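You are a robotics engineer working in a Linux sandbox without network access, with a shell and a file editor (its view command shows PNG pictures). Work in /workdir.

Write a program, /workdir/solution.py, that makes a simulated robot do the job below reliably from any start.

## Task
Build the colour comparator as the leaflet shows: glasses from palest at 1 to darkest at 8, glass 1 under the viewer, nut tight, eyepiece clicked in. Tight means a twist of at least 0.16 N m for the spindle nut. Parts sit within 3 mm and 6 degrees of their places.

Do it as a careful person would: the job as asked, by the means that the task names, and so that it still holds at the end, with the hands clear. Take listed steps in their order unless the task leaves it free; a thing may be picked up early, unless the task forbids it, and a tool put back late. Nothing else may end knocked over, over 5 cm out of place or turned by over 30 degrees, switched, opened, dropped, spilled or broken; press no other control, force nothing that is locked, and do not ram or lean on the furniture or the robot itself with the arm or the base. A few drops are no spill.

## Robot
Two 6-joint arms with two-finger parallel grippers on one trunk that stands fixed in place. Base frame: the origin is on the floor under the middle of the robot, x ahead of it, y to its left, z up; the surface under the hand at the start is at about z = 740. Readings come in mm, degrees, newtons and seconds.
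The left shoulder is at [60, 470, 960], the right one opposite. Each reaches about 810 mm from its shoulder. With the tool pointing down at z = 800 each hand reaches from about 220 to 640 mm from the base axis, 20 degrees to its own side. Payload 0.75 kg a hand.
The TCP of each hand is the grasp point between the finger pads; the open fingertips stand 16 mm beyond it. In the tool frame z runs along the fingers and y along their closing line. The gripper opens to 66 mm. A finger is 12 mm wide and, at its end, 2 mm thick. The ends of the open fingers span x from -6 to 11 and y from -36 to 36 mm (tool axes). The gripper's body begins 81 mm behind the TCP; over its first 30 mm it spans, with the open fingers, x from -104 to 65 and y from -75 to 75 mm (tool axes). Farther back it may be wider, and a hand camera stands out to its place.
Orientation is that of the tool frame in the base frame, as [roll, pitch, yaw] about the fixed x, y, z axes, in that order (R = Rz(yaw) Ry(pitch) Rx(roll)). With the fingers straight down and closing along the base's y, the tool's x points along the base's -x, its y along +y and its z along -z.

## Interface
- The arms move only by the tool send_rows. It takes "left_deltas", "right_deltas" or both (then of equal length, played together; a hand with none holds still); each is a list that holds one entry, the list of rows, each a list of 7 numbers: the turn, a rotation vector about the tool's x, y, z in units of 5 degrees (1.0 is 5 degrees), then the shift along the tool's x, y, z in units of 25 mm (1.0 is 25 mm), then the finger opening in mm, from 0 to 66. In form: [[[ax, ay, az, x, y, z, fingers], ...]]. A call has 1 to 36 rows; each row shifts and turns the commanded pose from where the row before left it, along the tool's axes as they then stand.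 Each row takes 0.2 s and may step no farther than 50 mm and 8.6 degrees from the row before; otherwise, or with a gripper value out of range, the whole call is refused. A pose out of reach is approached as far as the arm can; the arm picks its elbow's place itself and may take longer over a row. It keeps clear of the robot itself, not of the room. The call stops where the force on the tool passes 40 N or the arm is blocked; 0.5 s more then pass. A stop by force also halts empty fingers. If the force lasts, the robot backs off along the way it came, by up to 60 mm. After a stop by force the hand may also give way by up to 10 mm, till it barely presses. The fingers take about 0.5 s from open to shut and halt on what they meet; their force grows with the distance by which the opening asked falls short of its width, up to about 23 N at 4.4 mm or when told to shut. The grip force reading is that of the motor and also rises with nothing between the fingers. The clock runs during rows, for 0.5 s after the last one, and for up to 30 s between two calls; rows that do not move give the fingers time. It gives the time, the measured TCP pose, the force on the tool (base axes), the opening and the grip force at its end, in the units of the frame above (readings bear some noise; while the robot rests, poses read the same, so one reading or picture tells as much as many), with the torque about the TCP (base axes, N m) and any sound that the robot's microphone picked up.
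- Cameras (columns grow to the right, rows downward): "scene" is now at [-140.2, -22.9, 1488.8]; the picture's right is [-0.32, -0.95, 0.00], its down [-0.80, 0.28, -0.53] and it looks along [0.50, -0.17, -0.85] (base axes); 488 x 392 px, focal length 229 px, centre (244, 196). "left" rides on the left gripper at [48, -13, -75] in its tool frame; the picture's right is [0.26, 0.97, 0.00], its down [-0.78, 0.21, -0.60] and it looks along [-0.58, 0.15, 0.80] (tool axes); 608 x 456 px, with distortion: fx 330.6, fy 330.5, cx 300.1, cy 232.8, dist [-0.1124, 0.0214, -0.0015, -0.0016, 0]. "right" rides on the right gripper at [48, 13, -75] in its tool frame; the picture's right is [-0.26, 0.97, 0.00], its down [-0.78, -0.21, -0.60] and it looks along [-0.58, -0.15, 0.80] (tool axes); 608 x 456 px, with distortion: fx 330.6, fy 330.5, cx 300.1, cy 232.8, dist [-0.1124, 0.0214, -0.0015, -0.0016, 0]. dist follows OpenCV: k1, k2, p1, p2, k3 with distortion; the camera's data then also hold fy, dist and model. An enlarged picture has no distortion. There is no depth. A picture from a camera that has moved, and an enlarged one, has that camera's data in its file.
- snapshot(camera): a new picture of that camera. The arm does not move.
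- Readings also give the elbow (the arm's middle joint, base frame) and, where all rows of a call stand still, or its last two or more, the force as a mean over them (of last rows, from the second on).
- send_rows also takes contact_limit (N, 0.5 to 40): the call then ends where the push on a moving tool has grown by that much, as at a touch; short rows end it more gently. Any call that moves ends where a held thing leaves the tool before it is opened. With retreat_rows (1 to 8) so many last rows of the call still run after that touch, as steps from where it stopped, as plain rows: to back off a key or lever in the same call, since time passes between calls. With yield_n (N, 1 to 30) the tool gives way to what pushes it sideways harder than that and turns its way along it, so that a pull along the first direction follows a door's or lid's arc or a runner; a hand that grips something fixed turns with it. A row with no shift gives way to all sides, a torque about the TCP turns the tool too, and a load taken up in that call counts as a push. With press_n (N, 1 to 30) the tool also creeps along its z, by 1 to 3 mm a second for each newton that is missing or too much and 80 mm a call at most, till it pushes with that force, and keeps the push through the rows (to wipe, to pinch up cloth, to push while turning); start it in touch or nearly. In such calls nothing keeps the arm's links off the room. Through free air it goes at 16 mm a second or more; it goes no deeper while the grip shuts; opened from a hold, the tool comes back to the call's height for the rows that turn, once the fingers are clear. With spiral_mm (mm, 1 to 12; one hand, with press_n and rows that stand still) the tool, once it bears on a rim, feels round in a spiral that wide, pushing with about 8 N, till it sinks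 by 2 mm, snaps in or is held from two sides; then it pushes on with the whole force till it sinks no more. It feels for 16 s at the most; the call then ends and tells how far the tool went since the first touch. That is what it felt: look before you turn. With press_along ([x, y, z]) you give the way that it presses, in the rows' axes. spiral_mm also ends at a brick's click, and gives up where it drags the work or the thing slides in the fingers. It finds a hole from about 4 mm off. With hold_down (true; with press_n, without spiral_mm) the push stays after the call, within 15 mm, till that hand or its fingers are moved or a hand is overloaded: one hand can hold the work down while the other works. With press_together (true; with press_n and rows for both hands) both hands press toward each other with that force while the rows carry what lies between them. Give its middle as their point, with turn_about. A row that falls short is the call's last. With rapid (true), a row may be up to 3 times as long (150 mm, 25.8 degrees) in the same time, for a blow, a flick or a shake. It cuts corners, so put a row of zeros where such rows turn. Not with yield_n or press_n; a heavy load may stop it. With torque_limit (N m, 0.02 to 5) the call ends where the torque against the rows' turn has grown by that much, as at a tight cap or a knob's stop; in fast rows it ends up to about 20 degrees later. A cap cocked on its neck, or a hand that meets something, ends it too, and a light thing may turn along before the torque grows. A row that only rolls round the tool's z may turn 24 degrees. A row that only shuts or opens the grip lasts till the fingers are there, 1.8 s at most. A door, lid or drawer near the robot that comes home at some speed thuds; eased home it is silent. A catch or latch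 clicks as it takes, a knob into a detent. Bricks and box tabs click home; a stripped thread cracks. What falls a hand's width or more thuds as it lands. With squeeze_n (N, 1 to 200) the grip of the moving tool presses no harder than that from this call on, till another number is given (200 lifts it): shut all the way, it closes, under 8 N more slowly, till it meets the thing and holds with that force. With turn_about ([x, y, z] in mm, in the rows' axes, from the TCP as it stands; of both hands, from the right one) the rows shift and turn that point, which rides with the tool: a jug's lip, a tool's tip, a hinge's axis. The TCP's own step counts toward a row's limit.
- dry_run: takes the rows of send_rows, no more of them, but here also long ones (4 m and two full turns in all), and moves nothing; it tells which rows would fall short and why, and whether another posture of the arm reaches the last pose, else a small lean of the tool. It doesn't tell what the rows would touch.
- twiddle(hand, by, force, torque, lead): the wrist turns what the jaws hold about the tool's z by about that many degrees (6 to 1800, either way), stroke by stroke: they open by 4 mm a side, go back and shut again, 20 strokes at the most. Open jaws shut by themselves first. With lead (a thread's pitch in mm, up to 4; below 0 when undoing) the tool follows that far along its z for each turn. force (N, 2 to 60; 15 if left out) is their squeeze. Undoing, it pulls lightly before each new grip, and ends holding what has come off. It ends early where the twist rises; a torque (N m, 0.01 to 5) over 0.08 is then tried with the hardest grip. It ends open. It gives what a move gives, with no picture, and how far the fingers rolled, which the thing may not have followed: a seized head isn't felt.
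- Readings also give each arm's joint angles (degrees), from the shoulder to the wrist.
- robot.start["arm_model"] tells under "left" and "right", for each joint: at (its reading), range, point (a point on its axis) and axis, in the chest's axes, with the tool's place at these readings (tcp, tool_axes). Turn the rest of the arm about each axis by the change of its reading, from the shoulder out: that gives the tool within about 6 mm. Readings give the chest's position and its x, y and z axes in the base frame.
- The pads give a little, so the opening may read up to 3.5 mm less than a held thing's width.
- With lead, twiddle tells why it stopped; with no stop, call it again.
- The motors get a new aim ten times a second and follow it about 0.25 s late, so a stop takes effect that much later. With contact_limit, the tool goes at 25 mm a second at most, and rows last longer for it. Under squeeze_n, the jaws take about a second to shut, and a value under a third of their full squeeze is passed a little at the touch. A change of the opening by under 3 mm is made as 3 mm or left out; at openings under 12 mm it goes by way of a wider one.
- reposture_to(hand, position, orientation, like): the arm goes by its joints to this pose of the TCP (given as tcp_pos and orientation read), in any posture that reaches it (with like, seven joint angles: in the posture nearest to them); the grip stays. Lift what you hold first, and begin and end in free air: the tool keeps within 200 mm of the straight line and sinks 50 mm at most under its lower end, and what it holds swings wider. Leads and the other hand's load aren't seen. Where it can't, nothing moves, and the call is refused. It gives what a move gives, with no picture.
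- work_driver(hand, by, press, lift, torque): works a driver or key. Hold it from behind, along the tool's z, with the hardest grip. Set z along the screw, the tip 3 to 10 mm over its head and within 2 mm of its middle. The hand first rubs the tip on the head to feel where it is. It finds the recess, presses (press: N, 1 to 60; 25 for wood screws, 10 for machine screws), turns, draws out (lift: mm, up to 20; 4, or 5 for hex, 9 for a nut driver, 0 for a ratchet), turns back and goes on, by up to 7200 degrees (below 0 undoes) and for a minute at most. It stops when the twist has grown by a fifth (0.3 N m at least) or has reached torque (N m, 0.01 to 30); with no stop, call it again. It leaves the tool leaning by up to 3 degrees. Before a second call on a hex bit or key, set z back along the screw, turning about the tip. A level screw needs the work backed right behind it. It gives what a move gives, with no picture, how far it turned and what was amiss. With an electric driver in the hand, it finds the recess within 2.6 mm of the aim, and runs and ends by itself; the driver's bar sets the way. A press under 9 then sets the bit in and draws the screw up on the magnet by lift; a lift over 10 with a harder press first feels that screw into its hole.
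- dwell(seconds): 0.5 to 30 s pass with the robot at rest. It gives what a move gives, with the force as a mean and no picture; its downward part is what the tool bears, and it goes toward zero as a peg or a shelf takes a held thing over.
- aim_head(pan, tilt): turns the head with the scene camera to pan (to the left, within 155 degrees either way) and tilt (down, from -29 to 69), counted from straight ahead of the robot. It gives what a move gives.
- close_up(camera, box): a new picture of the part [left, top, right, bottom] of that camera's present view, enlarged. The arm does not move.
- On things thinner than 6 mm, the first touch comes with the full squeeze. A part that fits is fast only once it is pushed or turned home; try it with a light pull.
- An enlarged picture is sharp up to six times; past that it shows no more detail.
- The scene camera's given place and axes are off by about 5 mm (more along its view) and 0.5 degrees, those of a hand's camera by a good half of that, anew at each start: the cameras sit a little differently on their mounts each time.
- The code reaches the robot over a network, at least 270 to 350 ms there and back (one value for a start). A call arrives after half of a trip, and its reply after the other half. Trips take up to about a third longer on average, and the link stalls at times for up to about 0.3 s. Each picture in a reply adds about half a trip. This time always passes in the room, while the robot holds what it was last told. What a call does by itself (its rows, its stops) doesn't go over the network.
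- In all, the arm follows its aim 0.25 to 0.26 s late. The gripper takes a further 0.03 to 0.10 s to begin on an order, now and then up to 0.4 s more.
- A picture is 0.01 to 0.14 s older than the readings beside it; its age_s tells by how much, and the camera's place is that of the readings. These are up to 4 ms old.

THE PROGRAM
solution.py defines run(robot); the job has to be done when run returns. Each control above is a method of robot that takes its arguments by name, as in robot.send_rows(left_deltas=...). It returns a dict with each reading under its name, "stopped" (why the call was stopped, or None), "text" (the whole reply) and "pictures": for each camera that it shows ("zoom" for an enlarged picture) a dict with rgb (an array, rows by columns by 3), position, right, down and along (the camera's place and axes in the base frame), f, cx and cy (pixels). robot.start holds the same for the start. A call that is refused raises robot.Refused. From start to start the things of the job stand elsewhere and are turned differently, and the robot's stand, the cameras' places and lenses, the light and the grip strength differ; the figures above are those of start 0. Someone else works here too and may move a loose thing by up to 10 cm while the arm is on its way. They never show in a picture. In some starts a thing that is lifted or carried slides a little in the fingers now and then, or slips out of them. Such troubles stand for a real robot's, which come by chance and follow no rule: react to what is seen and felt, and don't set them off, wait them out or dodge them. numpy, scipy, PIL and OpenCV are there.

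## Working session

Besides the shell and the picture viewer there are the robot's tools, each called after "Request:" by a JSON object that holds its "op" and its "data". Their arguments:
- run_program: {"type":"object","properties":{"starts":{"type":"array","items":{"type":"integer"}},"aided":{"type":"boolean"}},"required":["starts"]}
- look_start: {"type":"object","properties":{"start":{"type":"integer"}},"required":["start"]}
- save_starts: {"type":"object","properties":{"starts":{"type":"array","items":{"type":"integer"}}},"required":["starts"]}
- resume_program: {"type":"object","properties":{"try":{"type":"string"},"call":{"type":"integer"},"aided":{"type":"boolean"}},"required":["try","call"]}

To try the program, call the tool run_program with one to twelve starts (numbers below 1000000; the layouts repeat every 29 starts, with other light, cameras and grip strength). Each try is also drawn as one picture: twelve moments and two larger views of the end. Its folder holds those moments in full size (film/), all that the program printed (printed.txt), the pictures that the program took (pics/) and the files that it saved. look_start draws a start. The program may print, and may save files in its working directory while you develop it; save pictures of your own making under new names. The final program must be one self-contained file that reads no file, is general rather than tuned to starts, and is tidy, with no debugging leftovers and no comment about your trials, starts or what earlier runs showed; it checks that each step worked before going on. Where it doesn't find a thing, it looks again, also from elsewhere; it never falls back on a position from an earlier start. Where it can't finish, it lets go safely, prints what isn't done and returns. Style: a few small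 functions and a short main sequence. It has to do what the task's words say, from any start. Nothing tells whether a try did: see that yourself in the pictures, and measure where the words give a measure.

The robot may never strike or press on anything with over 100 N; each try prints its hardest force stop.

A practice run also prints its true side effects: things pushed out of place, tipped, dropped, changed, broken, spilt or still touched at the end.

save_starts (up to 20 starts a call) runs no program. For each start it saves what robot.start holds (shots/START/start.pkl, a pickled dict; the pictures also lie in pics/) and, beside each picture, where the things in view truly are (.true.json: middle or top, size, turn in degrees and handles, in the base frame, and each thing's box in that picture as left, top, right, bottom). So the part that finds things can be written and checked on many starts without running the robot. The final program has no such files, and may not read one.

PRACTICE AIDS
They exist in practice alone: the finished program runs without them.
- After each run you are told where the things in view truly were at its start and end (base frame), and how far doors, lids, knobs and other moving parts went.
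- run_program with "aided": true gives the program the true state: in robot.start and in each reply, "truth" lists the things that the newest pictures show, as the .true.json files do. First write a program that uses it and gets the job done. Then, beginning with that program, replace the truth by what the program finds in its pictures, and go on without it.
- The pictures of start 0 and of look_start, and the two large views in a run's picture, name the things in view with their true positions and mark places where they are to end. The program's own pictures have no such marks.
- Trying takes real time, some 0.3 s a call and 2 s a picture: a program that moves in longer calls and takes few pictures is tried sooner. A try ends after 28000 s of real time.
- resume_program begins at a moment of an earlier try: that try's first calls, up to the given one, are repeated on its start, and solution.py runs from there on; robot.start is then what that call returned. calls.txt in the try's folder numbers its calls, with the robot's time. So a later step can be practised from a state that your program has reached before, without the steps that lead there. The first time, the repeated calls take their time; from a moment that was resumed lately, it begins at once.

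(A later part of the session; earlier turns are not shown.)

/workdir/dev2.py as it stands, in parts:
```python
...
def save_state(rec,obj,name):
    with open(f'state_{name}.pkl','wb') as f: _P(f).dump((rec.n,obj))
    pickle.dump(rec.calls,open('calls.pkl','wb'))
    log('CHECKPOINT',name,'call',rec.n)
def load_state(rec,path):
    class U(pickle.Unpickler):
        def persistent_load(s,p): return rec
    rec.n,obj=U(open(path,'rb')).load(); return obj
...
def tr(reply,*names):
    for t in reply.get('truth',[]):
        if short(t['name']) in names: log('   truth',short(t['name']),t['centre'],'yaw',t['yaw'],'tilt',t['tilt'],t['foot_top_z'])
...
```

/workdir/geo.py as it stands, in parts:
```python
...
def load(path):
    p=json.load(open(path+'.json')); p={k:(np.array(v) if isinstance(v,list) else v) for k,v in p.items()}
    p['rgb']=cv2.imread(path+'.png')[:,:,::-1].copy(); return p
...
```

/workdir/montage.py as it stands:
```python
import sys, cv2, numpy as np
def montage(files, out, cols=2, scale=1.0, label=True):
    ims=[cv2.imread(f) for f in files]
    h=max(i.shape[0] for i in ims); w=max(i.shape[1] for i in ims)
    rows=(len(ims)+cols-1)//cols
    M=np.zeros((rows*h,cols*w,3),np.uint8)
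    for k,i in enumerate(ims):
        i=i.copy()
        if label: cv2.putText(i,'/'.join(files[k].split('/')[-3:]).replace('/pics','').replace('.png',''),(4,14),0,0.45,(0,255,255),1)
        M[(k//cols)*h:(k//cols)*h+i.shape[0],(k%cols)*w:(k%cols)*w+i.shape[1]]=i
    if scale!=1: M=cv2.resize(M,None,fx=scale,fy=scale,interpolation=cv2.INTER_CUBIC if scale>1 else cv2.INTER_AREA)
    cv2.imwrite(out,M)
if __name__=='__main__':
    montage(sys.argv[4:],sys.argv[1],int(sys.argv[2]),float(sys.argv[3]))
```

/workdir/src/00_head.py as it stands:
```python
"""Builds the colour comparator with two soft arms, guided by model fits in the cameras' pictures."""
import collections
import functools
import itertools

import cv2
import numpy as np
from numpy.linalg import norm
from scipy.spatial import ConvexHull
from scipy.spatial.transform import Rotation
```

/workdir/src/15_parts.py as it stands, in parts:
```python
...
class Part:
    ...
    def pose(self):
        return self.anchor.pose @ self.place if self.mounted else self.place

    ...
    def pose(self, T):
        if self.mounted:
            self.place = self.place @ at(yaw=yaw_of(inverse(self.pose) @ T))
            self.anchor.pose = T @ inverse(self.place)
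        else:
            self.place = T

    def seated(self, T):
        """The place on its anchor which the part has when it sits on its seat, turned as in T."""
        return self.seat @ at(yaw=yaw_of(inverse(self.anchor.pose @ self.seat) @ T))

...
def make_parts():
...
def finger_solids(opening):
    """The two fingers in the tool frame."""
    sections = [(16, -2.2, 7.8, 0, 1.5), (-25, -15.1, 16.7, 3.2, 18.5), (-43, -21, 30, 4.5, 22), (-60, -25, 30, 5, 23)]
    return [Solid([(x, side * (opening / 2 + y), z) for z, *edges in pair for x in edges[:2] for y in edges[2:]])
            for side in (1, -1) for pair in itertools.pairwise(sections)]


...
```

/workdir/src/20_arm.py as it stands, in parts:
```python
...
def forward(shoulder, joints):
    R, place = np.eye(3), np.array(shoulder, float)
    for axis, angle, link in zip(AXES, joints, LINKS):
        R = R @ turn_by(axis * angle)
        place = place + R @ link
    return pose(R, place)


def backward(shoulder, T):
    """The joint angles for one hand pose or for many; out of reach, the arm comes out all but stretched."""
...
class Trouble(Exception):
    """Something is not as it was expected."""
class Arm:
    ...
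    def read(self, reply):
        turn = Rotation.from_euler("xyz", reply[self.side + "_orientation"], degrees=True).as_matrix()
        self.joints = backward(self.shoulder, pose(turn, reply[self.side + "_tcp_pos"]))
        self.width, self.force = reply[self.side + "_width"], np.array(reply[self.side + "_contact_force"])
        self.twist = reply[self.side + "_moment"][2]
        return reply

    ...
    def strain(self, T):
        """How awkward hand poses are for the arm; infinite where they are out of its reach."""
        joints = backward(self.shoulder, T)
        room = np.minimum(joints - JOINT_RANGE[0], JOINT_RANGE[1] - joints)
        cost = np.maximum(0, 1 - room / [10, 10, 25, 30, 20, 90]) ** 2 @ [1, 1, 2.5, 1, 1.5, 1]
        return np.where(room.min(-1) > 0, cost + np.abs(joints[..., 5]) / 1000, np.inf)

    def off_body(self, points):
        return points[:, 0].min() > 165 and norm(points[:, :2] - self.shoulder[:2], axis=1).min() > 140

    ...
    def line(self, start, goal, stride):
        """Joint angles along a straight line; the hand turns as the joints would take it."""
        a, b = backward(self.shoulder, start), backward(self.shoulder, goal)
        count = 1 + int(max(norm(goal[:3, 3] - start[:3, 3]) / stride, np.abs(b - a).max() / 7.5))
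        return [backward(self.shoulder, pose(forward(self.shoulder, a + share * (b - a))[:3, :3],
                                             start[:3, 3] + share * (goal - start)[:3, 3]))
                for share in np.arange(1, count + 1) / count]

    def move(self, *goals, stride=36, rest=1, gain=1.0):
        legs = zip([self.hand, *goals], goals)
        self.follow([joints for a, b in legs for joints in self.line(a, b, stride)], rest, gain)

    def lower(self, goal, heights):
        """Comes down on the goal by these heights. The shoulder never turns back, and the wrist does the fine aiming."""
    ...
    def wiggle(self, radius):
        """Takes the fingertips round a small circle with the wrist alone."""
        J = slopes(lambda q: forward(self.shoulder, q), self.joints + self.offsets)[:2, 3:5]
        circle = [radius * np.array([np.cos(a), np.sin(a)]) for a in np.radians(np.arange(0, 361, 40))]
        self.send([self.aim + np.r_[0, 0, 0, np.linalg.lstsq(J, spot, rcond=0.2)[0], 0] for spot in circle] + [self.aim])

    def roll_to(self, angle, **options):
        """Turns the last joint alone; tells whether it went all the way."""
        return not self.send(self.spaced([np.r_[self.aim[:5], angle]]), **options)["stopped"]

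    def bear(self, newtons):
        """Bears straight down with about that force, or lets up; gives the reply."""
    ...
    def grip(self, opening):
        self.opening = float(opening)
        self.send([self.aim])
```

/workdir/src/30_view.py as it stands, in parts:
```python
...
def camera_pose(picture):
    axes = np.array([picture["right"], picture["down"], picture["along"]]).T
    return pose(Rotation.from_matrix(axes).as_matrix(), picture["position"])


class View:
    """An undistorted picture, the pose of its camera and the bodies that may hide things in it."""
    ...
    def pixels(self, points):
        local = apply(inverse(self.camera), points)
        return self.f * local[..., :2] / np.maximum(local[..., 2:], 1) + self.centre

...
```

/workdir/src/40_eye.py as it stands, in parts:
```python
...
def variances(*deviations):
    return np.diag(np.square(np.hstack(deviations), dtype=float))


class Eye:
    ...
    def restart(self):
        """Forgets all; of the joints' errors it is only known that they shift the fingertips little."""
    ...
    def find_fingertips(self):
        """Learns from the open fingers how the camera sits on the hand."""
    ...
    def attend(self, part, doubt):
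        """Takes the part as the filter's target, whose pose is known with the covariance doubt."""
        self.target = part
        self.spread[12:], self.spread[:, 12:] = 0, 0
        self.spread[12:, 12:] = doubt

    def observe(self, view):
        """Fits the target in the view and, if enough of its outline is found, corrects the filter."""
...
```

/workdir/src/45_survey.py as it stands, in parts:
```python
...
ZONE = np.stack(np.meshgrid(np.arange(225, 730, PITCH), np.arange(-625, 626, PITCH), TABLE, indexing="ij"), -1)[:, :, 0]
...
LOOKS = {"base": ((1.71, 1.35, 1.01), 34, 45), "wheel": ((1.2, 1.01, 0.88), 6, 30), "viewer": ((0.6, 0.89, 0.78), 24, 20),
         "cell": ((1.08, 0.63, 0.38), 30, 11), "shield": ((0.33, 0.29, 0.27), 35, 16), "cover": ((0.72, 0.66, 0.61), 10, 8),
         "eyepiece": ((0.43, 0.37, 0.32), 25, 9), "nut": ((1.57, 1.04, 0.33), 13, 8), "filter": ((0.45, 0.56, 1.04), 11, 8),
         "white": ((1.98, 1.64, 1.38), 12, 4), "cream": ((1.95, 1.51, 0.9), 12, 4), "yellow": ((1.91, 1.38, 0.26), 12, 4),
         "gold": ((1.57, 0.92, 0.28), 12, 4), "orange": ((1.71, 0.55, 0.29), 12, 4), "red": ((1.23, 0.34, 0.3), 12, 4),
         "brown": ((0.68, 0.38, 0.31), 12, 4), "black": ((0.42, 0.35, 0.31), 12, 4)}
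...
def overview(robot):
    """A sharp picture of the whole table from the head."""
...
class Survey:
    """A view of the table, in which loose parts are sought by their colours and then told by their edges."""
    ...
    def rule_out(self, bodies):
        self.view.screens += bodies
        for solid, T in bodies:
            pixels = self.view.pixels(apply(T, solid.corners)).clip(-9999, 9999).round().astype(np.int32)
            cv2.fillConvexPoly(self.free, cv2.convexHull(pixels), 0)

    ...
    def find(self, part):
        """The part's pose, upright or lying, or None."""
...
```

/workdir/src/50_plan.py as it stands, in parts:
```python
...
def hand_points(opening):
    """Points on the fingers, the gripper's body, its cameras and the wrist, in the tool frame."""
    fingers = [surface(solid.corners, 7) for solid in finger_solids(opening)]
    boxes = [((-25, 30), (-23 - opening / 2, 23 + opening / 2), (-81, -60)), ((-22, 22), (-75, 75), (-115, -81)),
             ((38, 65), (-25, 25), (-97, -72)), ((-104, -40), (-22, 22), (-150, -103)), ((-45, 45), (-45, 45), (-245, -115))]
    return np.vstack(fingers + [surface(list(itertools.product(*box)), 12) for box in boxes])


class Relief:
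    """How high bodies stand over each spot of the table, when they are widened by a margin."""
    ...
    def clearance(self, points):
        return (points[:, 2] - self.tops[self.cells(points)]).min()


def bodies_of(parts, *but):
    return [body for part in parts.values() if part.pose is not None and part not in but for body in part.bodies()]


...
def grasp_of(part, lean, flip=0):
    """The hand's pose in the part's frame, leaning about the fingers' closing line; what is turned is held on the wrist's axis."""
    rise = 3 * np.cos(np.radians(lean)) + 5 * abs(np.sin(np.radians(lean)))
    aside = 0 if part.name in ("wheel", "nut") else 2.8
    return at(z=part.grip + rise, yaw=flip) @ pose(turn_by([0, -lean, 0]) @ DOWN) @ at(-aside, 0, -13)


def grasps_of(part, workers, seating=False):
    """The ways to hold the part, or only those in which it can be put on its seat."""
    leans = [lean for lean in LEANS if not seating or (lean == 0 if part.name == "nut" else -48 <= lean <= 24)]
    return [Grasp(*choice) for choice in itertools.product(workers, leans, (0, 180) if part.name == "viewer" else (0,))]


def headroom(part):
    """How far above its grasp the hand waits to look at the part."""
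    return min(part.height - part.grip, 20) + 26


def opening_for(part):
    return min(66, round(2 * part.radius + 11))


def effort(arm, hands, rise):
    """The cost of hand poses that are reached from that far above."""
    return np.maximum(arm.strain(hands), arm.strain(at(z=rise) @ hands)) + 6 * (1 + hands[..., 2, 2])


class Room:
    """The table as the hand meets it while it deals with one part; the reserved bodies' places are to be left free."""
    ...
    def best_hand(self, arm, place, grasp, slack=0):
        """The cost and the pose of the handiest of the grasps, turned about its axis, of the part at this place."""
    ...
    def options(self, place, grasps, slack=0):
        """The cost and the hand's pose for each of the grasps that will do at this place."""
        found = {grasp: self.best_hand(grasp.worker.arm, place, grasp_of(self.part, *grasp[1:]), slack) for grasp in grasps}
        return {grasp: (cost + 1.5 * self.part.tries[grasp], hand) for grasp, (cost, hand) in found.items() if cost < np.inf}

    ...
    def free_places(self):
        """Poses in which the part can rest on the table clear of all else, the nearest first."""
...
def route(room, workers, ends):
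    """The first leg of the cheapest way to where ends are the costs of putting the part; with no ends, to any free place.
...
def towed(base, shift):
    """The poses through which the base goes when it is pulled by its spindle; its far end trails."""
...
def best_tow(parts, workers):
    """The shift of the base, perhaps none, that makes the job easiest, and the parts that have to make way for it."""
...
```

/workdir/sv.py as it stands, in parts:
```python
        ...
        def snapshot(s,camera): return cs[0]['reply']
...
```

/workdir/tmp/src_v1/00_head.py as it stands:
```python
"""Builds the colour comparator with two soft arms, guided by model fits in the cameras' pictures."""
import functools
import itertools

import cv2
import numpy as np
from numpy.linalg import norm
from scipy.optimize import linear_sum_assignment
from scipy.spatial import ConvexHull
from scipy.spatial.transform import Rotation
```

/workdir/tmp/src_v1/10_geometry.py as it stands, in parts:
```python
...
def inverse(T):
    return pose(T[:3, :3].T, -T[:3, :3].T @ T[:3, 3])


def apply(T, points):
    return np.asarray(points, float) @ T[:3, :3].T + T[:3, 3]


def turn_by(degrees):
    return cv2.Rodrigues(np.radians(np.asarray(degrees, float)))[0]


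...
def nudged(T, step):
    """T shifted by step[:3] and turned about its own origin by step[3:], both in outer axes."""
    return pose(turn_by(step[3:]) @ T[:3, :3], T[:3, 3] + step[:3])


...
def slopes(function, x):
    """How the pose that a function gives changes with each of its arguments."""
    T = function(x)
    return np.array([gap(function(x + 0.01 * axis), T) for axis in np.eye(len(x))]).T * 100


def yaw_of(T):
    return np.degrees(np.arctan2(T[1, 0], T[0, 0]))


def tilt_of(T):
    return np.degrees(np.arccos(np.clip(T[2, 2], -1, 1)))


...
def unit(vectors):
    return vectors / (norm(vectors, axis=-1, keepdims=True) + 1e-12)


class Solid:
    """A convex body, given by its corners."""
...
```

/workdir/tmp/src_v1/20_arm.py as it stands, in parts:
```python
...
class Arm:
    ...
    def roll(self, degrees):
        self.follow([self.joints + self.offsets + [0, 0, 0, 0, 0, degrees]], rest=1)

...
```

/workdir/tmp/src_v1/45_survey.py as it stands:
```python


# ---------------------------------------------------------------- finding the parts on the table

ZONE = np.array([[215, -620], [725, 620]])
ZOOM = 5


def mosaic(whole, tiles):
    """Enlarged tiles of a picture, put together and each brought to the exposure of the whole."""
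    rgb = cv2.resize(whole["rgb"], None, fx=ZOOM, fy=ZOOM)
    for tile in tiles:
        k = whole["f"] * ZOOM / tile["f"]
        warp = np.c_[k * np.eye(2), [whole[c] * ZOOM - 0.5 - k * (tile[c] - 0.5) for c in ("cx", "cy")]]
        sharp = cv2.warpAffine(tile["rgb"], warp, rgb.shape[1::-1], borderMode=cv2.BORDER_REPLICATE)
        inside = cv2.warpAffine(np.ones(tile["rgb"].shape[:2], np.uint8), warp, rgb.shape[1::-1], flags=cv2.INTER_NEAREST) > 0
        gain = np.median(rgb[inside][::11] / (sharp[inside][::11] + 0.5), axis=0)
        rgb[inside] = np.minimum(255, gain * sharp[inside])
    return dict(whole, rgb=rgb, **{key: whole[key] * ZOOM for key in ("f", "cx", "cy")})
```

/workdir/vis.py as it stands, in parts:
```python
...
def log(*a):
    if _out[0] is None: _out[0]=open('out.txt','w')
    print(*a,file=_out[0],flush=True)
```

```bash
cd /workdir && cat > src/60_worker.py <<'E'


# ---------------------------------------------------------------- looking, taking and putting

VANTAGES = [(0, 35, 0), (35, 30, 70), (-35, 30, -70), (0, 15, 140), (0, 55, 20)]  # swing, lean and spin of the hand


class Worker:
    """An arm with its camera, and the part which it holds."""

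    def __init__(self, robot, side, parts):
        self.parts, self.arm = parts, Arm(robot, side)
        self.eye = Eye(robot, self.arm)
        self.home = pose(DOWN, [330, 520 * np.sign(self.arm.shoulder[1]), 1000])
        self.held, self.hold = None, None

    def fly(self, goal):
        """Goes to the goal or over it, no higher than is needed to pass over all that may lie between."""
        arm, relief = self.arm, Relief(bodies_of(self.parts, self.held), 14, least=66)
        points = hand_points(66)
        if self.held:
            points = np.vstack([points, apply(self.hold, self.held.corners)])
        way = [arm.hand] + [forward(arm.shoulder, joints) for joints in arm.line(arm.hand, goal, 15)]
        level = 24 + max(T[2, 3] - relief.clearance(apply(T, points)) for T in way)
        if level > arm.hand[2, 3] + 8:
            arm.move(at(z=level - arm.hand[2, 3]) @ arm.hand, stride=20)
        arm.move(at(z=max(0, level - goal[2, 3])) @ goal, rest=2)

    def travel(self, goal):
        self.fly(goal)
        if norm(gap(goal, self.arm.hand)[:2]) > 25:
            raise Trouble(f"the {self.arm.side} hand did not get to its place")
        if self.arm.hand[2, 3] > goal[2, 3] + 8:
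            self.arm.move(goal, stride=18)

    def park(self):
        if norm((self.home - self.arm.hand)[:3, 3]) > 50:
            self.arm.opening = 66
            self.fly(self.home)

    def face(self, point, swing, lean, spin):
        """Brings the camera to where it sees the point, as nearly in that way as the arm allows."""
        arm = self.arm
        bearing = np.degrees(np.arctan2(*(point - arm.shoulder)[1::-1]))
        hands = [at(*point, bearing + swing) @ pose(turn_by([0, -angle, 0]) @ DOWN) @ at(yaw=spin) @ at(60, 0, -170)
                 for angle in sorted(range(-10, 61, 5), key=lambda angle: abs(angle - lean))]
        hands = [hand for hand in hands if arm.strain(hand) < 2 and arm.off_body(apply(hand, hand_points(66)))]
        if hands:
            arm.opening = 66
            self.fly(hands[0])

    def view(self, *parts):
        if self.held:
            self.held.pose = self.arm.hand @ self.hold
        return self.eye.view(np.vstack([apply(part.pose, part.shape.points) for part in parts]))

    def screened(self, view, part):
        """The view, with all that may hide the part."""
        near = [body for body in bodies_of(self.parts, part) if norm((body[1] - part.pose)[:2, 3]) < 100 + 2 * part.span]
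        view.screens = near + [(solid, self.arm.hand) for solid in finger_solids(self.arm.width)]
        return view

    def calibrate(self, doubt, vantages):
        """Learns the errors of the arm and of its camera from several views of the base."""
        base = self.parts["base"]
        self.eye.restart()
        for vantage in vantages:
            self.face(apply(base.pose, [0, 0, 34]), *vantage)
            if self.eye.find_fingertips():
                break
        else:
            raise Trouble(f"the {self.arm.side} camera does not make out its fingers")
        self.eye.attend(base, doubt)
        seen = 0
        for vantage in vantages:
            self.face(apply(base.pose, [0, 0, 34]), *vantage)
            seen += self.eye.observe(self.screened(self.view(base), base))
        if seen < len(vantages) - 1:
            raise Trouble(f"the {self.arm.side} camera does not make out the base")

    def locate(self, part, view=None):
        """Measures where the part is, as this arm has to reach for it."""
        part.level()
        self.eye.attend(part, variances(4, 4, 0.8, 0.3, 0.3, 3))
        if not self.eye.observe(self.screened(view or self.view(part), part)):
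            raise Trouble(f"the {part.name} is not where it was")

    def hover(self, part, goal):
        """Goes to the hand pose that the function goal gives, which depends on where the part is."""
        self.travel(goal())
        for _ in range(3):
            if self.held and not self.regard():
                raise Trouble(f"the {self.held.name} is not in the fingers")
            self.locate(part)
            miss = gap(goal(), self.arm.hand)
            if norm(miss[:2]) < 7 and miss[2] < 7 and norm(miss[3:]) < 6:
                return
            self.arm.move(at(z=4) @ goal(), stride=15)

    def close_in(self, goal, heights, tolerance):
        """Comes down by these heights, and once more from above if the hand ends too far to the side."""
        for _ in range(3):
            self.arm.lower(goal, heights)
            if norm(gap(goal, self.arm.hand)[:2]) < tolerance:
                return
            self.arm.move(at(z=heights[0] + 12) @ goal, stride=15)
        raise Trouble(f"the {self.arm.side} hand does not settle over its place")

    def close_on(self, part, hand, guide=None):
        """Shuts the fingers on the part with the hand in that pose, as it is found by a look at the guide or the part."""
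        arm, guide, rise = self.arm, guide or part, headroom(part)
        grasp, arm.opening = inverse(guide.pose) @ hand, opening_for(part)
        self.hover(guide, lambda: at(z=rise) @ guide.pose @ grasp)
        self.close_in(guide.pose @ grasp, [rise - 8, rise - 18], 2.7)
        arm.lower(guide.pose @ grasp, [8, 3, 0.3])
        if norm(gap(guide.pose @ grasp, arm.hand)[:3]) > 5:
            raise Trouble(f"the fingers do not get down round the {part.name}")
        arm.grip(0)
        if not self.holds(part):
            raise Trouble(f"the fingers have not shut on the {part.name}")

    def holds(self, part):
        return -4.5 < self.arm.width - 2 * part.radius < 3

    def regard(self):
        """Measures how the held part sits in the fingers; tells whether it is there."""
        arm, part, pads = self.arm, self.held, at(2.8, 0, 14)
        view = self.screened(self.view(part), part)
        H = slopes(lambda step: arm.hand @ pads @ nudged(np.eye(4), step) @ inverse(pads) @ self.hold, np.zeros(6))
        T, share, _ = view.fit(part.shape, part.pose, H @ variances(1.2, 0.4, 1, 0.6, 1.5, 1.5) @ H.T)
        if share < 0.8:
            slid = view.fit(part.shape, part.pose, H @ variances(4, 0.5, 4, 1, 8, 3) @ H.T)
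            T, share = slid[:2] if slid[1] > share + 0.05 else (T, share)
        if share > FOUND:
            self.hold = inverse(arm.hand) @ T
        return share > FOUND and self.holds(part)

    def pick(self, part, hand):
        self.close_on(part, hand)
        self.held, self.hold, part.mounted = part, inverse(self.arm.hand) @ part.pose, False
        self.hold[1, 3] -= apply(self.hold, [0, 0, part.grip])[1]

    def let_go(self):
        """Lets up, opens the fingers and draws them off upward."""
        arm = self.arm
        if self.held:
            self.held.pose, self.held = arm.hand @ self.hold, None
        arm.bear(0)
        arm.grip(min(66, max(arm.opening, arm.width + 12)))
        arm.move(at(z=32) @ arm.hand, stride=15)

    def turn_for(self, room, place, slack):
        """The place, turned about its axis as suits the hand that holds the part; None if it cannot be reached."""
        hand = room.best_hand(self.arm, place, inverse(self.hold), slack)[1]
        return None if hand is None else hand @ self.hold

    def set_down(self, room, places):
        """Stands the held part on the first of these places on the table that the hand can reach."""
        place = next((T for T in (self.turn_for(room, place, 3) for place in places) if T is not None), None)
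        if place is None:
            raise Trouble(f"there is no place to put the {self.held.name} down")
        self.travel(at(z=22) @ place @ inverse(self.hold))
        self.regard()
        self.arm.lower(place @ inverse(self.hold), [12, 5, 1.5, 0])
        self.let_go()

    def sink(self, goal):
        """Pushes the held part down to the goal, and rocks it where it catches."""
        for radius in (0, 1.2, 2.2):
            if radius:
                self.arm.wiggle(radius)
            self.arm.lower(goal, [3, 0.5, -1.5] if radius == 0 else [-1.5])
            if gap(self.arm.hand, goal)[2] < 1.5:
                return
        raise Trouble(f"the {self.held.name} does not go in")

    def insert(self, room):
        """Lowers the held part on to its seat."""
        part = self.held
        place = self.turn_for(room, part.anchor.pose @ part.seat, 8)
        if place is None:
            raise Trouble(f"the {part.name} cannot be brought to its seat as it is held")
        seat = part.seated(place)

        def above(height):
            return at(z=height) @ part.anchor.pose @ seat @ inverse(self.hold)

        self.hover(part.anchor, lambda: above(part.depth + 20))
        self.close_in(above(part.depth), [12, 8, 5, 2.5], 1.8)
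        self.arm.lower(above(part.depth), [0.5])
        if part.depth > 8:
            self.sink(above(part.depth - 5.5))
        if part.depth > 12:
            self.arm.move(above(7), stride=6)
        self.sink(above(0))
        self.held, part.mounted, part.place = None, True, seat

    def measure(self, part):
        """The pose of a mounted part on its anchor, by one picture of both; from elsewhere if they do not show from here."""
        for vantage in [None, *VANTAGES[:3]]:
            if vantage:
                self.face(part.pose[:3, 3], *vantage)
            view = self.view(part, part.anchor)
            with contextlib.suppress(Trouble):
                self.locate(part.anchor, view)
                T, share, _ = self.screened(view, part).fit(part.shape, part.pose, variances(1.5, 1.5, 3, 2.5, 2.5, 3))
                if share > FOUND:
                    return inverse(part.anchor.pose) @ T
        part.place, part.mounted = part.pose, False
        raise Trouble(f"the {part.name} is not on the {part.anchor.name}")

    def check_seat(self, part):
        place = self.measure(part)
        miss = inverse(part.seat) @ place
        log("  seat", part.name, miss[:3, 3], "tilt %.1f yaw %.1f" % (tilt_of(miss), yaw_of(place)))
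        if norm(miss[:2, 3]) > 2.8 or miss[2, 3] > 2.5 or tilt_of(miss) > 5:
            part.place = place
            raise Trouble(f"the {part.name} does not sit right")
        part.place = part.seat @ at(yaw=yaw_of(miss))

    def withdraw(self):
        """Stands what the fingers hold on a free place and goes home with them open."""
        if self.held and self.holds(self.held):
            room = Room(self.held, bodies_of(self.parts, self.held))
            self.set_down(room, room.free_places())
        elif self.held or self.arm.hand[2, 3] < TABLE + 200:
            self.let_go()
        self.park()
E
cat > src/70_job.py <<'E'


# ---------------------------------------------------------------- the job

class Job:
    """The parts, the two workers and the steps of the leaflet."""

    def __init__(self, robot):
        self.robot, self.parts = robot, make_parts()
        self.base, self.wheel = self.parts["base"], self.parts["wheel"]
        self.workers = [Worker(robot, side, self.parts) for side in ("right", "left")]
        self.head_error, self.stale, self.setbacks = np.eye(4), True, 0

    def attempt(self, step, *arguments):
        """Does a step, and after trouble again from a safe state; tells whether it was done."""
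        for again in range(6):
            try:
                for worker in self.workers * (again > 0):
                    worker.withdraw()
                step(*arguments)
                return True
            except Trouble as trouble:
                print(f"Trouble: {trouble}.")
                log("TROUBLE", trouble)
                self.stale, self.setbacks = True, self.setbacks + 1
        return False

    def park(self, but=None):
        for worker in self.workers:
            if worker is not but:
                worker.park()
        return but

    def scene(self, picture):
        return View(picture, self.head_error @ camera_pose(picture))

    def get_bearings(self):
        """Finds the base, and by it the errors of both arms and of the head's camera."""
        self.park()
        self.robot.aim_head(pan=(0, 8, -8)[self.setbacks % 3], tilt=50)
        view = self.scene(overview(self.robot))
        self.base.pose = Survey(view, []).find(self.base)
        if self.base.pose is None:
            raise Trouble("the base is not to be seen")
        seen = view.fit(self.base.shape, self.base.pose, variances(10, 10, 10, 0.4, 0.4, 1))[0]
        workers = sorted(self.workers, key=lambda worker: norm(worker.arm.shoulder - seen[:3, 3]))
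        for worker, doubt in zip(workers, (8, 2)):
            self.park(worker).calibrate(variances(doubt, doubt, 1, 0.3, 0.3, doubt / 4), np.roll(VANTAGES, self.setbacks, 0))
        self.head_error = self.base.pose @ inverse(seen)

    def refresh(self):
        """Surveys the table anew if there was trouble, or if a glance shows that something is no longer in its place."""
        self.park()
        loose = [part for part in self.parts.values() if part.anchor and not part.mounted]
        if self.stale or not undisturbed(self.scene(self.robot.snapshot(camera="scene")["pictures"]["scene"]), loose):
            survey = Survey(self.scene(overview(self.robot)), [])
            found = survey.find(self.base)
            if found is not None and norm((found - self.base.pose)[:2, 3]) > 6:
                self.base.pose = found @ at(yaw=180 * (found[:3, 0] @ self.base.pose[:3, 0] < 0))
            survey.rule_out(bodies_of(self.parts, *loose))
            for part in survey.place(loose):
                self.seek(part)
            self.stale = False

    def seek(self, part):
        """Looks for a part with the hands' cameras, first where it was last."""
        spots = [np.array([x, y, TABLE]) for y in range(-500, 501, 200) for x in (330, 540)]
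        if part.pose is not None:
            part.level()
            spots = sorted([part.pose[:3, 3], *spots], key=lambda spot: norm(spot - part.pose[:3, 3]))
        for spot in spots:
            worker = self.park(self.workers[int(spot[1] > 0)])
            worker.face(spot, *VANTAGES[self.setbacks % 3])
            view = worker.eye.view(spot + [[-400, -400, 0], [400, 400, 0], [400, -400, 0], [-400, 400, 0]])
            fingers = [(solid, worker.arm.hand) for solid in finger_solids(worker.arm.width)]
            if not Survey(view, bodies_of(self.parts, part) + fingers).place([part]):
                return
        if part.pose is None:
            raise Trouble(f"the {part.name} is not to be seen")

    def carry(self, room, ends):
        """Picks the part up; gives the worker that holds it, or None if the part had to be put down on the way."""
        grasp, hand, stop = route(room, self.workers, ends)
        room.part.tries[grasp] += 1
        self.park(grasp.worker).pick(room.part, hand)
        if stop is None:
            return grasp.worker
        grasp.worker.set_down(room, [stop, *room.free_places()])

    def grab(self, part, hands, guide=None):
        """Shuts the fingers on a part that is not to be lifted, in the handiest of these ways; gives the worker."""
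        grasp = min(hands, key=lambda grasp: hands[grasp][0], default=None)
        if grasp is None:
            raise Trouble(f"neither hand can get at the {part.name}")
        part.tries[grasp] += 1
        self.park(grasp.worker).close_on(part, hands[grasp][1], guide)
        return grasp.worker

    def place_base(self):
        """Pulls the base by its spindle to where the arms can work on it, after clearing its way."""
        base = self.base
        for _ in range(9):
            self.refresh()
            shift, obstacles = best_tow(self.parts, self.workers)
            if obstacles:
                lane = [(Solid(1.6 * base.shape.solids[0].corners), T) for T in towed(base, shift)]
                self.carry(Room(obstacles[0], bodies_of(self.parts, obstacles[0]), lane), {})
            elif shift.any():
                worker = self.grab(base, Room(base, bodies_of(self.parts)).options(base.pose, grasps_of(base, self.workers), 5))
                base.pose, self.stale = towed(base, shift)[-1], True
                worker.arm.move(at(*(shift + 12 * unit(shift))) @ worker.arm.hand, stride=12, rest=2, gain=0)
                worker.let_go()
            else:
                return

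    def bring(self, part):
        """Brings a part on to its seat, by way of other places if no one grasp will do; gives the worker, still gripping."""
        self.refresh()
        for _ in range(4):
            room = Room(part, bodies_of(self.parts, part))
            ends = room.options(part.anchor.pose @ part.seat, grasps_of(part, self.workers, seating=True), 5)
            if not ends:
                raise Trouble(f"neither hand can get at the seat of the {part.name}")
            worker = self.carry(room, ends)
            if worker:
                worker.insert(room)
                return worker
        raise Trouble(f"the {part.name} gets no nearer to its seat")

    def mount(self, part):
        worker = self.bring(part)
        if part.name == "nut":
            worker.arm.roll_to(STROKE, torque_limit=0.2)
        worker.let_go()
        worker.check_seat(part)

    def upright(self, part, place, roll):
        """The upright grasps of a mounted part at that place, with the last joint at that angle."""
        found = {}
        for worker in self.workers:
            joints = backward(worker.arm.shoulder, place @ grasp_of(part, 0))
            hand = place @ grasp_of(part, 0) @ at(yaw=roll - joints[5])
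            if np.isfinite(cost := effort(worker.arm, hand, headroom(part))):
                found[Grasp(worker, 0, 0)] = cost, hand
        return found

    def turn_wheel(self, empty):
        """Turns the wheel by its hub till cup 1, which has the green tab, is over the filter."""
        wheel = self.wheel
        worker = min(self.workers, key=lambda worker: norm(worker.arm.shoulder - wheel.pose[:3, 3]))
        for k in range(5):
            self.park(worker).face(wheel.pose[:3, 3], 0, 10, (0, 60, -60)[(k + self.setbacks) % 3])
            worker.check_seat(wheel)
            if empty:
                cup = tabbed_cup(worker.screened(worker.view(wheel), wheel), wheel.pose)
                if cup is None:
                    continue
                wheel.place = wheel.place @ at(yaw=-45 * cup)
            turn = yaw_of(wheel.place)
            if abs(turn) < 1.5:
                return
            worker = self.grab(wheel, self.upright(wheel, wheel.pose, -turn / 2))
            turn, wheel.place = yaw_of(wheel.place), wheel.seat
            worker.arm.roll_to(worker.arm.aim[5] + turn)
            worker.let_go()
        raise Trouble("the wheel does not come to cup 1")
E
sed -i 's/^import collections/import collections\nimport contextlib/' src/00_head.py
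ls runs/026_start0/*.jpg | head -3; ls runs/026_start0/pics | head
```

```text
runs/026_start0/fit001.jpg
runs/026_start0/fit002.jpg
runs/026_start0/fit003.jpg
119_zoom.json
119_zoom.png
125_zoom.json
125_zoom.png
136_zoom.json
136_zoom.png
141_zoom.json
141_zoom.png
149_zoom.json
149_zoom.png
```

```bash
cd /workdir && python montage.py tmp/m.png 2 1 runs/026_start0/pics/119_zoom.png runs/026_start0/pics/125_zoom.png runs/026_start0/fit001.jpg runs/026_start0/fit002.jpg; head -8 runs/026_start0/out.txt | cut -c1-150
```

```text
turn 15.148526328971798
[41.3  49.67 59.86 -0.32 70.42 57.13]
  fit001 wheel    share 0.96 n 464 inn [ 1.7 -2.5  0.   0.4  0.5  0.6] sd [4.4 4.4 1.3 0.5 0.5 3. ] 0.2s
     lower 29.0 [-1.24  0.29 -1.24  0.47 -0.53  0.06] [16.5 13.2 -2.4]
     lower 19.0 [-1.18 -0.19  0.2   0.21 -0.42  0.02] [-8.5 -7.   3.1]
     lower 8 [-0.07  0.67  1.04  0.22 -0.41 -0.02] [-4.1 -4.7  3.4]
     lower 3 [ 0.49  0.71  0.98  0.2  -0.49  0.02] [-1.2 -1.8  3.7]
     lower 0.3 [ 1.38 -0.06 -0.29  0.07 -0.54  0.15] [-7.4 -6.4  1.6]
```

View /workdir/tmp/m.png

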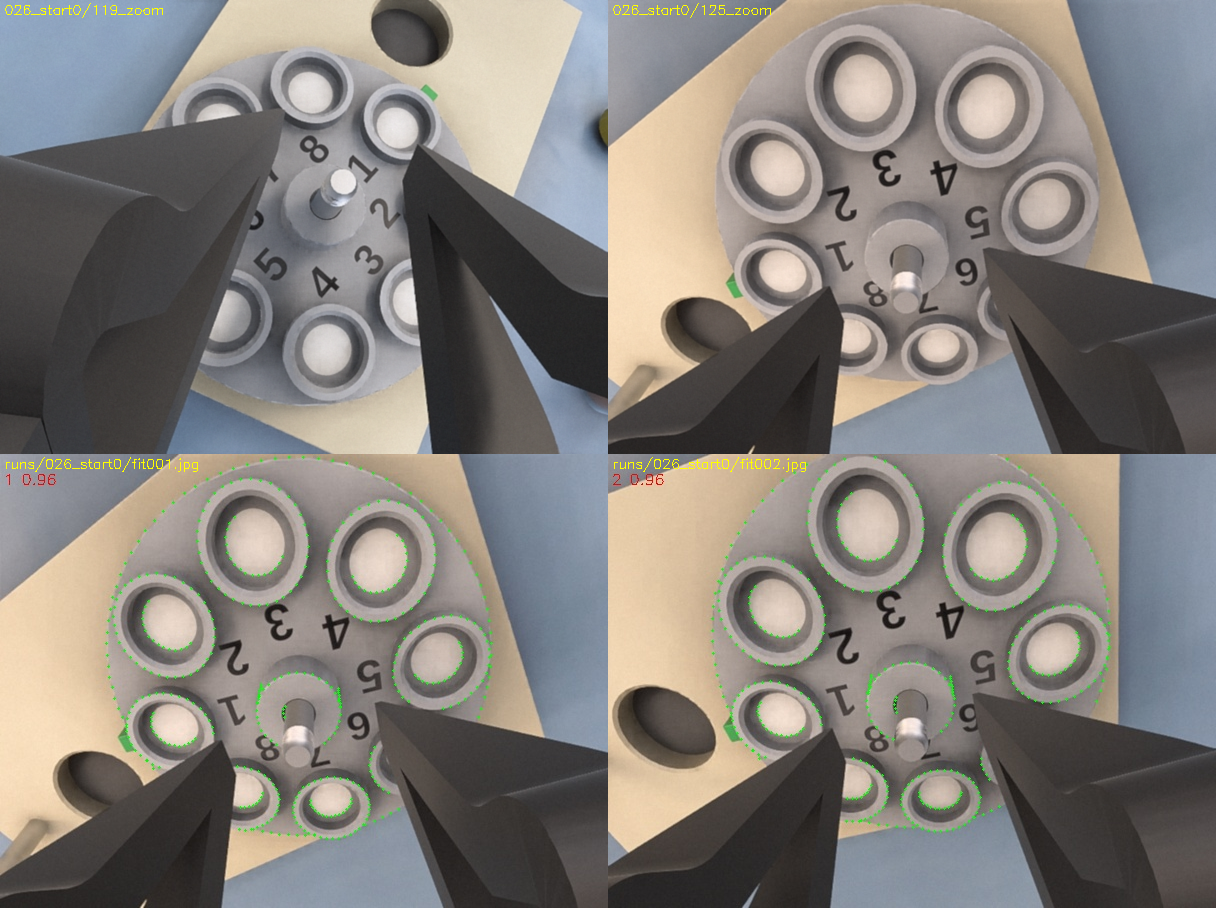

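```bash
cd /workdir && cat >> src/45_survey.py <<'E'


def undisturbed(view, parts):
    """Whether the place of each of these parts still has the part's colour rather than the table's."""
    table, patch = view.colour(ZONE[::8, ::8].reshape(-1, 3)), np.array(list(itertools.product((-2, 2), (-2, 2), [0])))
    for part in parts:
        colour, height, _ = LOOKS[part.name]
        shown = view.colour(apply(part.pose, [0, 0, height]) + patch)
        if shown is not None and norm(np.log((shown + 1) / table / colour)) > 1.5 * norm(np.log((shown + 1) / table)):
            log("  disturbed", part.name, shown / table)
            return False
    return True


def tabbed_cup(view, wheel):
    """The number of the cup, from 0, beside which the green tab shows, or None."""
    patch = list(itertools.product(range(15, 23), range(-4, 5), [0]))
    spots = view.pixels([apply(wheel @ cup, patch) for cup in CUPS]).astype(np.float32)
    red, green, blue = np.moveaxis(cv2.remap(view.rgb, spots, None, 0).astype(float), -1, 0)
    counts = np.sum(green > 1.15 * np.maximum(red, blue) + 5, axis=1)
    log("  tab", counts)
    return counts.argmax() if counts.max() > 4 + 3 * np.sort(counts)[-2] else None
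E
cat >> src/70_job.py <<'E'

    def tighten(self):
        """Screws the nut down stroke by stroke, and then tight."""
        nut = self.parts["nut"]
        self.refresh()
        worker = self.grab(nut, self.upright(nut, nut.pose, -STROKE), self.base)
        arm, bottom = worker.arm, inverse(self.base.pose) @ self.base.pose @ at(-40, 0, NUT_DOWN)
        grasp = inverse(nut.pose) @ arm.hand
        for _ in range(14):
            if (not arm.roll_to(STROKE, torque_limit=0.1) or arm.twist > 0.2) and cinch(arm):
                break
            nut.place = at(z=max(-1, NUT_DOWN - nut.place[2, 3])) @ nut.place
            arm.grip(37)
            arm.roll_to(-STROKE)
            goal = self.upright(nut, nut.pose, -STROKE)[Grasp(worker, 0, 0)][1]
            miss = gap(goal, arm.hand)
            log("  stroke", miss[:3], arm.force)
            if norm(miss[:2]) > 2.5 or miss[2] > 3:
                arm.move(at(z=12) @ goal, stride=15)
            arm.lower(goal, [7, 3, 0.5])
            arm.grip(0)
            if not worker.holds(nut):
                raise Trouble("the fingers have not shut on the nut")
        else:
            raise Trouble("the nut does not come tight")
        worker.let_go()
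        nut.place = nut.seat = at(-40, 0, NUT_DOWN)
        worker.check_seat(nut)

    def click(self):
        """Presses the eyepiece home with the fingertips on its rim."""
        eyepiece = self.parts["eyepiece"]
        raise Trouble("todo")


STROKE, NUT_DOWN = 135, 80


def cinch(arm):
    """Twists on in small steps and lets up again; tells whether the twist got well beyond what is asked."""
    twists = []
    while len(twists) < 9 and min(twists[-2:], default=0) < 0.27:
        arm.roll_to(arm.aim[5] + 2.5)
        twists.append(arm.twist)
    log("  cinch", np.round(twists, 2))
    arm.roll_to(arm.joints[5])
    return np.mean(sorted(twists)[-2:]) > 0.23


def run(robot):
    job = Job(robot)
    steps = [("finding the base", job.get_bearings), ("placing the base", job.place_base)]
    after = {"wheel": ("finding cup 1", job.turn_wheel, True), "black": ("glass 1 under the viewer", job.turn_wheel, False),
             "nut": ("nut tight", job.tighten), "eyepiece": ("eyepiece clicked in", job.click)}
    for name, part in list(job.parts.items())[1:]:
        steps += [(name + " glass" * (name in GLASSES), job.mount, part)] + [after[name]] * (name in after)
    while steps and job.attempt(*steps[0][1:]):
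        steps.pop(0)
    for worker in job.workers:
        job.attempt(worker.withdraw)
    print("Not done: " + ", ".join(step[0] for step in steps) if steps else "The colour comparator is built.")
E
cat > tmp/a.py <<'E'
import sys; sys.path.insert(0,'/workdir')
from dev2 import *
import vis
for s in range(12):
    L=pickle.load(open(f'/workdir/runs/008_start{s}/log.pkl','rb'))
    calls=L['calls'] if isinstance(L,dict) else L
    c=[c for c in calls if c['name']=='snapshot' and c['args'].get('camera')=='scene'][0]
    pic=c['reply']['pictures']['scene']
    mos,tru=pickle.load(open(f'/workdir/tmp/mos{s}.pkl','rb'))[:2]
    if not isinstance(pic['rgb'],np.ndarray) or pic['rgb'].ndim!=3: pic['rgb']=cv2.imdecode(np.frombuffer(pic['rgb'],np.uint8),1)
    P=make_parts(); v=View(mos,camera_pose(mos)); Survey(v,[]).place(list(P.values()))
    w=View(pic,camera_pose(pic)); table=w.colour(ZONE[::8,::8].reshape(-1,3)); patch=np.array(list(itertools.product((-2, 2), (-2, 2), [0])))
    def ratio(p,T):
        colour,h,_=LOOKS[p.name]; sh=w.colour(apply(T,[0,0,h])+patch)
        return np.nan if sh is None else norm(np.log((sh+1)/table/colour))/norm(np.log((sh+1)/table))
    r={n:ratio(p,p.pose) for n,p in P.items() if p.anchor}; 
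    rng=np.random.default_rng(0); off=[]
    for n,p in P.items():
        if p.anchor:
            for _ in range(10):
                T=at(*rng.uniform(-100,100,2))@p.pose
                if Relief(bodies_of(P),25).clearance(T[None,:3,3])>-1: off.append(ratio(p,T))
    print(s,{n:round(float(x),2) for n,x in r.items() if x>0.8},'empty: %.2f missed'%np.mean(np.array(off)<1.5),np.nanpercentile(off,[1,5,10]).round(1))
E
python - < tmp/a.py
```

```text
0 {'wheel': 0.94, 'cover': 6.59, 'eyepiece': 0.82} empty: 0.04 missed [0.9 2.2 5.1]
1 {'wheel': 0.84, 'cover': 2.11, 'viewer': 0.87} empty: 0.10 missed [0.6 0.9 1.6]
2 {'wheel': 0.97, 'yellow': 0.82, 'gold': 1.81, 'cover': 4.44} empty: 0.05 missed [1.2 1.9 6.4]
3 {'cover': 5.88, 'viewer': 0.86} empty: 0.07 missed [0.9 1.  2.7]
4 {'cover': 5.24, 'viewer': 0.83} empty: 0.03 missed [1.  2.1 3.3]
5 {'cover': 6.11, 'viewer': 0.88, 'eyepiece': 0.8} empty: 0.04 missed [1.  1.8 2.1]
6 {'cover': 4.7, 'viewer': 0.85} empty: 0.05 missed [1.  1.8 3.2]
7 {'cover': 4.41} empty: 0.05 missed [0.9 1.7 3.2]
8 {'wheel': 1.0, 'yellow': 0.96, 'gold': 0.84, 'cover': 5.91, 'viewer': 0.9} empty: 0.07 missed [0.6 1.2 1.9]
9 {'wheel': 1.0, 'yellow': 1.18, 'cover': 5.89} empty: 0.01 missed [3.  5.4 7.4]
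10 {'wheel': 1.01, 'gold': 0.81, 'cover': 5.23} empty: 0.00 missed [2.3 3.5 3.9]
11 {'wheel': 1.0, 'cover': 2.91, 'viewer': 0.83} empty: 0.00 missed [3.  4.3 8.2]
```

```bash
cd /workdir && python - <<'E'
s=open('src/45_survey.py').read()
a=s.index('def undisturbed'); b=s.index('def tabbed_cup')
s=s[:a]+'''def disturbed(before, after, parts):
    """Whether the place of any of these parts looks different in two views from the same camera pose."""
    change = np.log(after.tone / before.tone)
    change = np.abs(change - np.median(change, axis=(0, 1))).max(2)
    spots = [after.pixels(apply(part.pose, part.shape.points))[None].astype(np.float32) for part in parts]
    log("  glance", [(part.name, round(float(x), 3)) for part, pixels in zip(parts, spots) if (x := np.percentile(cv2.remap(change, pixels, None, 0), 75)) > 0.025])
    return any(np.percentile(cv2.remap(change, pixels, None, 0), 75) > 0.05 for pixels in spots)


'''+s[b:]
open('src/45_survey.py','w').write(s)
s=open('src/70_job.py').read()
s=s.replace('''        if self.stale or not undisturbed(self.scene(self.robot.snapshot(camera="scene")["pictures"]["scene"]), loose):
''','''        before, self.glance = self.glance, self.scene(self.robot.snapshot(camera="scene")["pictures"]["scene"])
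        if self.stale or disturbed(before, self.glance, loose):
''').replace("self.head_error, self.stale, self.setbacks = np.eye(4), True, 0","self.head_error, self.glance, self.stale, self.setbacks = np.eye(4), None, True, 0")
s=s.replace("        arm, bottom = worker.arm, inverse(self.base.pose) @ self.base.pose @ at(-40, 0, NUT_DOWN)\n        grasp = inverse(nut.pose) @ arm.hand\n","        arm = worker.arm\n")
open('src/70_job.py','w').write(s)
E
cat >> dev2.py <<'E'
def from_old(robot,path):
    """a Job from a state pickled with the first classes"""
    W=load_state(robot,path); job=Job(robot); old=W['right'].parts
    for w in job.workers:
        o=W[w.arm.side]
        for k in ('opening','offsets','aim','way','joints','width'): setattr(w.arm,k,getattr(o.arm,k))
        for k in ('mount','given_mount','spread','joints','lens'): setattr(w.eye,k,getattr(o.eye,k))
    for n,p in job.parts.items(): p.pose=old[n].__dict__['pose']
    return job
E
cat > solution.py <<'E'
import sys; sys.path.insert(0,'/workdir')
from dev2 import *
@dev
def run(robot):
    robot.start=dict(pickle.load(open('/workdir/shots/0/start.pkl','rb')),**{k:v for k,v in robot.start.items() if k not in('pictures','arm_model')})
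    job=from_old(robot,'/workdir/runs/030_start0/state_viewer.pkl'); P=job.parts
    for n in ('wheel','cover','nut','cell','shield','viewer'):
        p=P[n]; T=p.pose; p.mounted,p.place=True,p.seated(T)
    P['nut'].place=at(-40,0,80)
    job.park(); robot.aim_head(pan=0,tilt=50)
    e=P['eyepiece']
    try: job.mount(e)
    except Trouble as t: log('TROUBLE',t)
    tr(robot.last,'eyepiece','viewer'); log(e.pose)
    save_state(robot,job,'eye')
E
grep -n "def log" -A3 vis.py | head; python - <<'E'
import pickle
r=pickle.load(open('/workdir/runs/030_start0/calls.pkl','rb'))
print([ (c['name'],list(c['reply'].keys())) for c in r][-1])
E
```

```text
51:def log(*a):
52-    if _out[0] is None: _out[0]=open('out.txt','w')
53-    print(*a,file=_out[0],flush=True)
('close_up', ['stopped', 'text', '1.25 times; it has an f, cx and cy of its own', 'truth'])
```

Request:
{"op": "resume_program", "data": {"try": "030_start0", "call": 303, "aided": true}}

```text
start 0: the program ran to its end; ended at 689 s after 74 calls; force stops 0; side effects: none; picture: runs/031_start0/film.png
truly, at the start (base frame, mm): comparator base middle [475.0, -150.0, 792.0], turned -91.0 degrees; daylight filter middle [561.0, -309.0, 746.0], turned -147.0 degrees; colour wheel middle [576.0, 189.0, 750.0], turned -11.0 degrees; white glass standard middle [420.0, 84.0, 747.0], turned -101.0 degrees; cream glass standard middle [395.0, 131.0, 747.0], turned 144.0 degrees; yellow glass standard middle [347.0, 207.0, 747.0], turned 98.0 degrees; gold glass standard middle [548.0, 89.0, 747.0], turned -7.0 degrees; orange glass standard middle [311.0, 265.0, 747.0], turned -155.0 degrees; red glass standard middle [423.0, 31.0, 747.0], turned 32.0 degrees; brown glass standard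 middle [340.0, -21.0, 747.0], turned -164.0 degrees; black glass standard middle [413.0, 264.0, 747.0], turned -106.0 degrees; wheel cover middle [515.0, -495.0, 748.0], turned 86.0 degrees; sample cell middle [319.0, -115.0, 777.0], turned 134.0 degrees; light shield middle [533.0, -390.0, 775.0], turned 163.0 degrees; prism viewer middle [358.0, -400.0, 753.0], turned 91.0 degrees; spindle nut middle [350.0, -236.0, 748.0], turned -151.0 degrees
truly, at the end (base frame, mm): comparator base middle [475.0, -150.0, 792.0], turned -91.0 degrees; colour wheel middle [476.0, -111.0, 795.0], turned -92.0 degrees; white glass standard middle [420.0, 84.0, 747.0], turned -101.0 degrees; yellow glass standard middle [347.0, 207.0, 747.0], turned 98.0 degrees; gold glass standard middle [548.0, 89.0, 747.0], turned -7.0 degrees; red glass standard middle [423.0, 31.0, 747.0], turned 32.0 degrees; brown glass standard middle [340.0, -21.0, 747.0], turned -164.0 degrees; black glass standard middle [413.0, 264.0, 747.0], turned -106.0 degrees; wheel cover middle [475.0, -110.0, 812.0], turned 105.0 degrees; light shield middle [474.0, -201.0, 810.0], turned 163.0 degrees; prism viewer middle [474.0, -192.0, 848.0], turned -91.0 degrees; spindle nut middle [475.0, -110.0, 828.0], turned -24.0 degrees; eyepiece middle [474.0, -185.0, 872.0], turned -60.0 degrees; colour comparator leaflet middle [814.0, -110.0, 873.0], turned -87.0 degrees
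```

```bash
cd /workdir && cut -c1-190 runs/031_start0/out.txt | grep -v "^       " | head -100; grep -c . runs/031_start0/calls.txt; python - <<'E'
import pickle
for c in pickle.load(open('/workdir/runs/031_start0/calls.pkl','rb')):
    r=c['reply']
    if any('sound' in k or 'hear' in k for k in r) or 'click' in r['text']: print(c['n'],[k for k in r if 'sound' in k],r['text'][-200:])
E
```

```text
   find base 0.27
   find eyepiece 0.73
   find filter 0
   find white 0.84
   find cream 0.84
   find yellow 0.84
   find gold 0.86
   find orange 0.84
   find red 0.87
   find brown 0.84
   find black 0.87
   find filter 0
   find filter 0
   find filter 0
   find filter 0
   find filter 0
   find filter 0
   find filter 0
   find filter 0
   find filter 0
   find filter 0
   find filter 0
   find filter 0
   find filter 0
  route eyepiece right (-48, 0) cost 2.2 + 2.0 None
  fit001 eyepiece share 0.67 n 124 inn [-14.1  -1.8  -1.1   0.1   0.4   2.5] sd [4.7 4.3 1.6 0.9 0.9 3.1] 0.1s
  fit002 eyepiece share 0.78 n 115 inn [ 0.5  1.8  0.6  0.7 -0.3  0.2] sd [4.5 4.3 1.4 0.9 0.9 3.1] 0.1s
     lower 38 [ 0.94 -0.8   3.42 -0.3   0.07 -0.6 ] [-7.9 -1.7  4.7]
     lower 28 [-0.64  0.23  0.93  0.04  0.66 -0.47] [-8.3 -0.6  4.4]
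     lower 8 [-0.57  0.67  1.63  0.33  0.5  -0.36] [-6.7 -0.1  5.3]
     lower 3 [ 1.04 -0.49  0.51  0.06  0.01 -0.02] [-2.7 -0.2  4. ]
     lower 0.3 [ 0.63 -0.16 -0.44  0.18 -0.03 -0.21] [-1.8  0.   4.7]
  fit003 eyepiece share 0.70 n 84 inn [ 0.1  0.5 -1.5 -0.8 -0.6  0.1] sd [0.9 1.1 1.1 1.4 1.3 1.1] 0.2s
  fit004 eyepiece share 0.62 n 69 inn [-4.8  6.2 -1.1  8.6  7.8 -1.7] sd [2.8 4.5 4.  7.  4.5 2.2] 0.3s
  fit005 viewer   share 0.92 n 108 inn [ 0.8  2.4  0.3  0.1  0.1 -0.1] sd [4.5 4.3 2.  0.5 0.6 3. ] 0.2s
     lower 12 [ 0.03  0.58  0.8  -0.19 -0.52 -0.14] [1.9 1.  4.1]
     lower 8 [-0.42  0.1  -0.26 -0.53 -0.2  -0.08] [-10.   -3.3   2.6]
     lower 5 [-0.27  0.09 -0.56 -0.63  0.08 -0.18] [-10.3  -3.    2.9]
     lower 2.5 [ 0.09  0.07 -0.25 -0.61  0.03 -0.13] [-8.9 -2.5  2.3]
     lower 0.5 [-0.02 -0.05 -1.14 -0.6  -0.01  0.31] [-12.3  -2.6   2.3]
     lower 3 [ 0.59 -0.05  0.79 -0.63 -0.21  0.38] [-8.1 -3.2  2.6]
     lower 0.5 [ 0.73 -0.23  3.15 -0.23 -0.42  0.54] [-0.9 -0.9  4.5]
     lower -1.5 [-0.71 -0.68 -1.99 -0.42  0.62  0.68] [-13.8  -3.8   1.5]
     lower 0.5 [ 0.17 -0.54  0.5  -0.12  0.37  0.83] [-7.1 -3.2  3.9]
     lower -1.5 [ 0.45 -0.33  2.3  -0.13  0.41  0.61] [-7.9 -4.   4.3]
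  fit006 viewer   share 0.84 n 109 inn [-0.1 -0.2  0.1 -0.  -0.2 -0.2] sd [4.3 4.2 1.3 0.5 0.5 3. ] 0.2s
  fit007 eyepiece share 0.92 n 77 inn [-0.6  0.2  0.4  0.2  0.4  0. ] sd [1.5 1.5 3.  2.5 2.5 3. ] 0.4s
  seat eyepiece [-0.21 -0.58  0.43] tilt 0.4 yaw -150.0
   truth viewer [474.0, -192.0, 848.0] yaw -91.0 tilt 0 [835.0, 861.0]
   truth eyepiece [474.0, -185.0, 872.0] yaw -60.0 tilt 0 [851.0, 892.0]
[[  -0.5    -0.87   -0.    475.96]
 [   0.87   -0.5     0.   -183.39]
 [  -0.     -0.      1.    850.45]
 [   0.      0.      0.      1.  ]]
CHECKPOINT eye call 377
377
```

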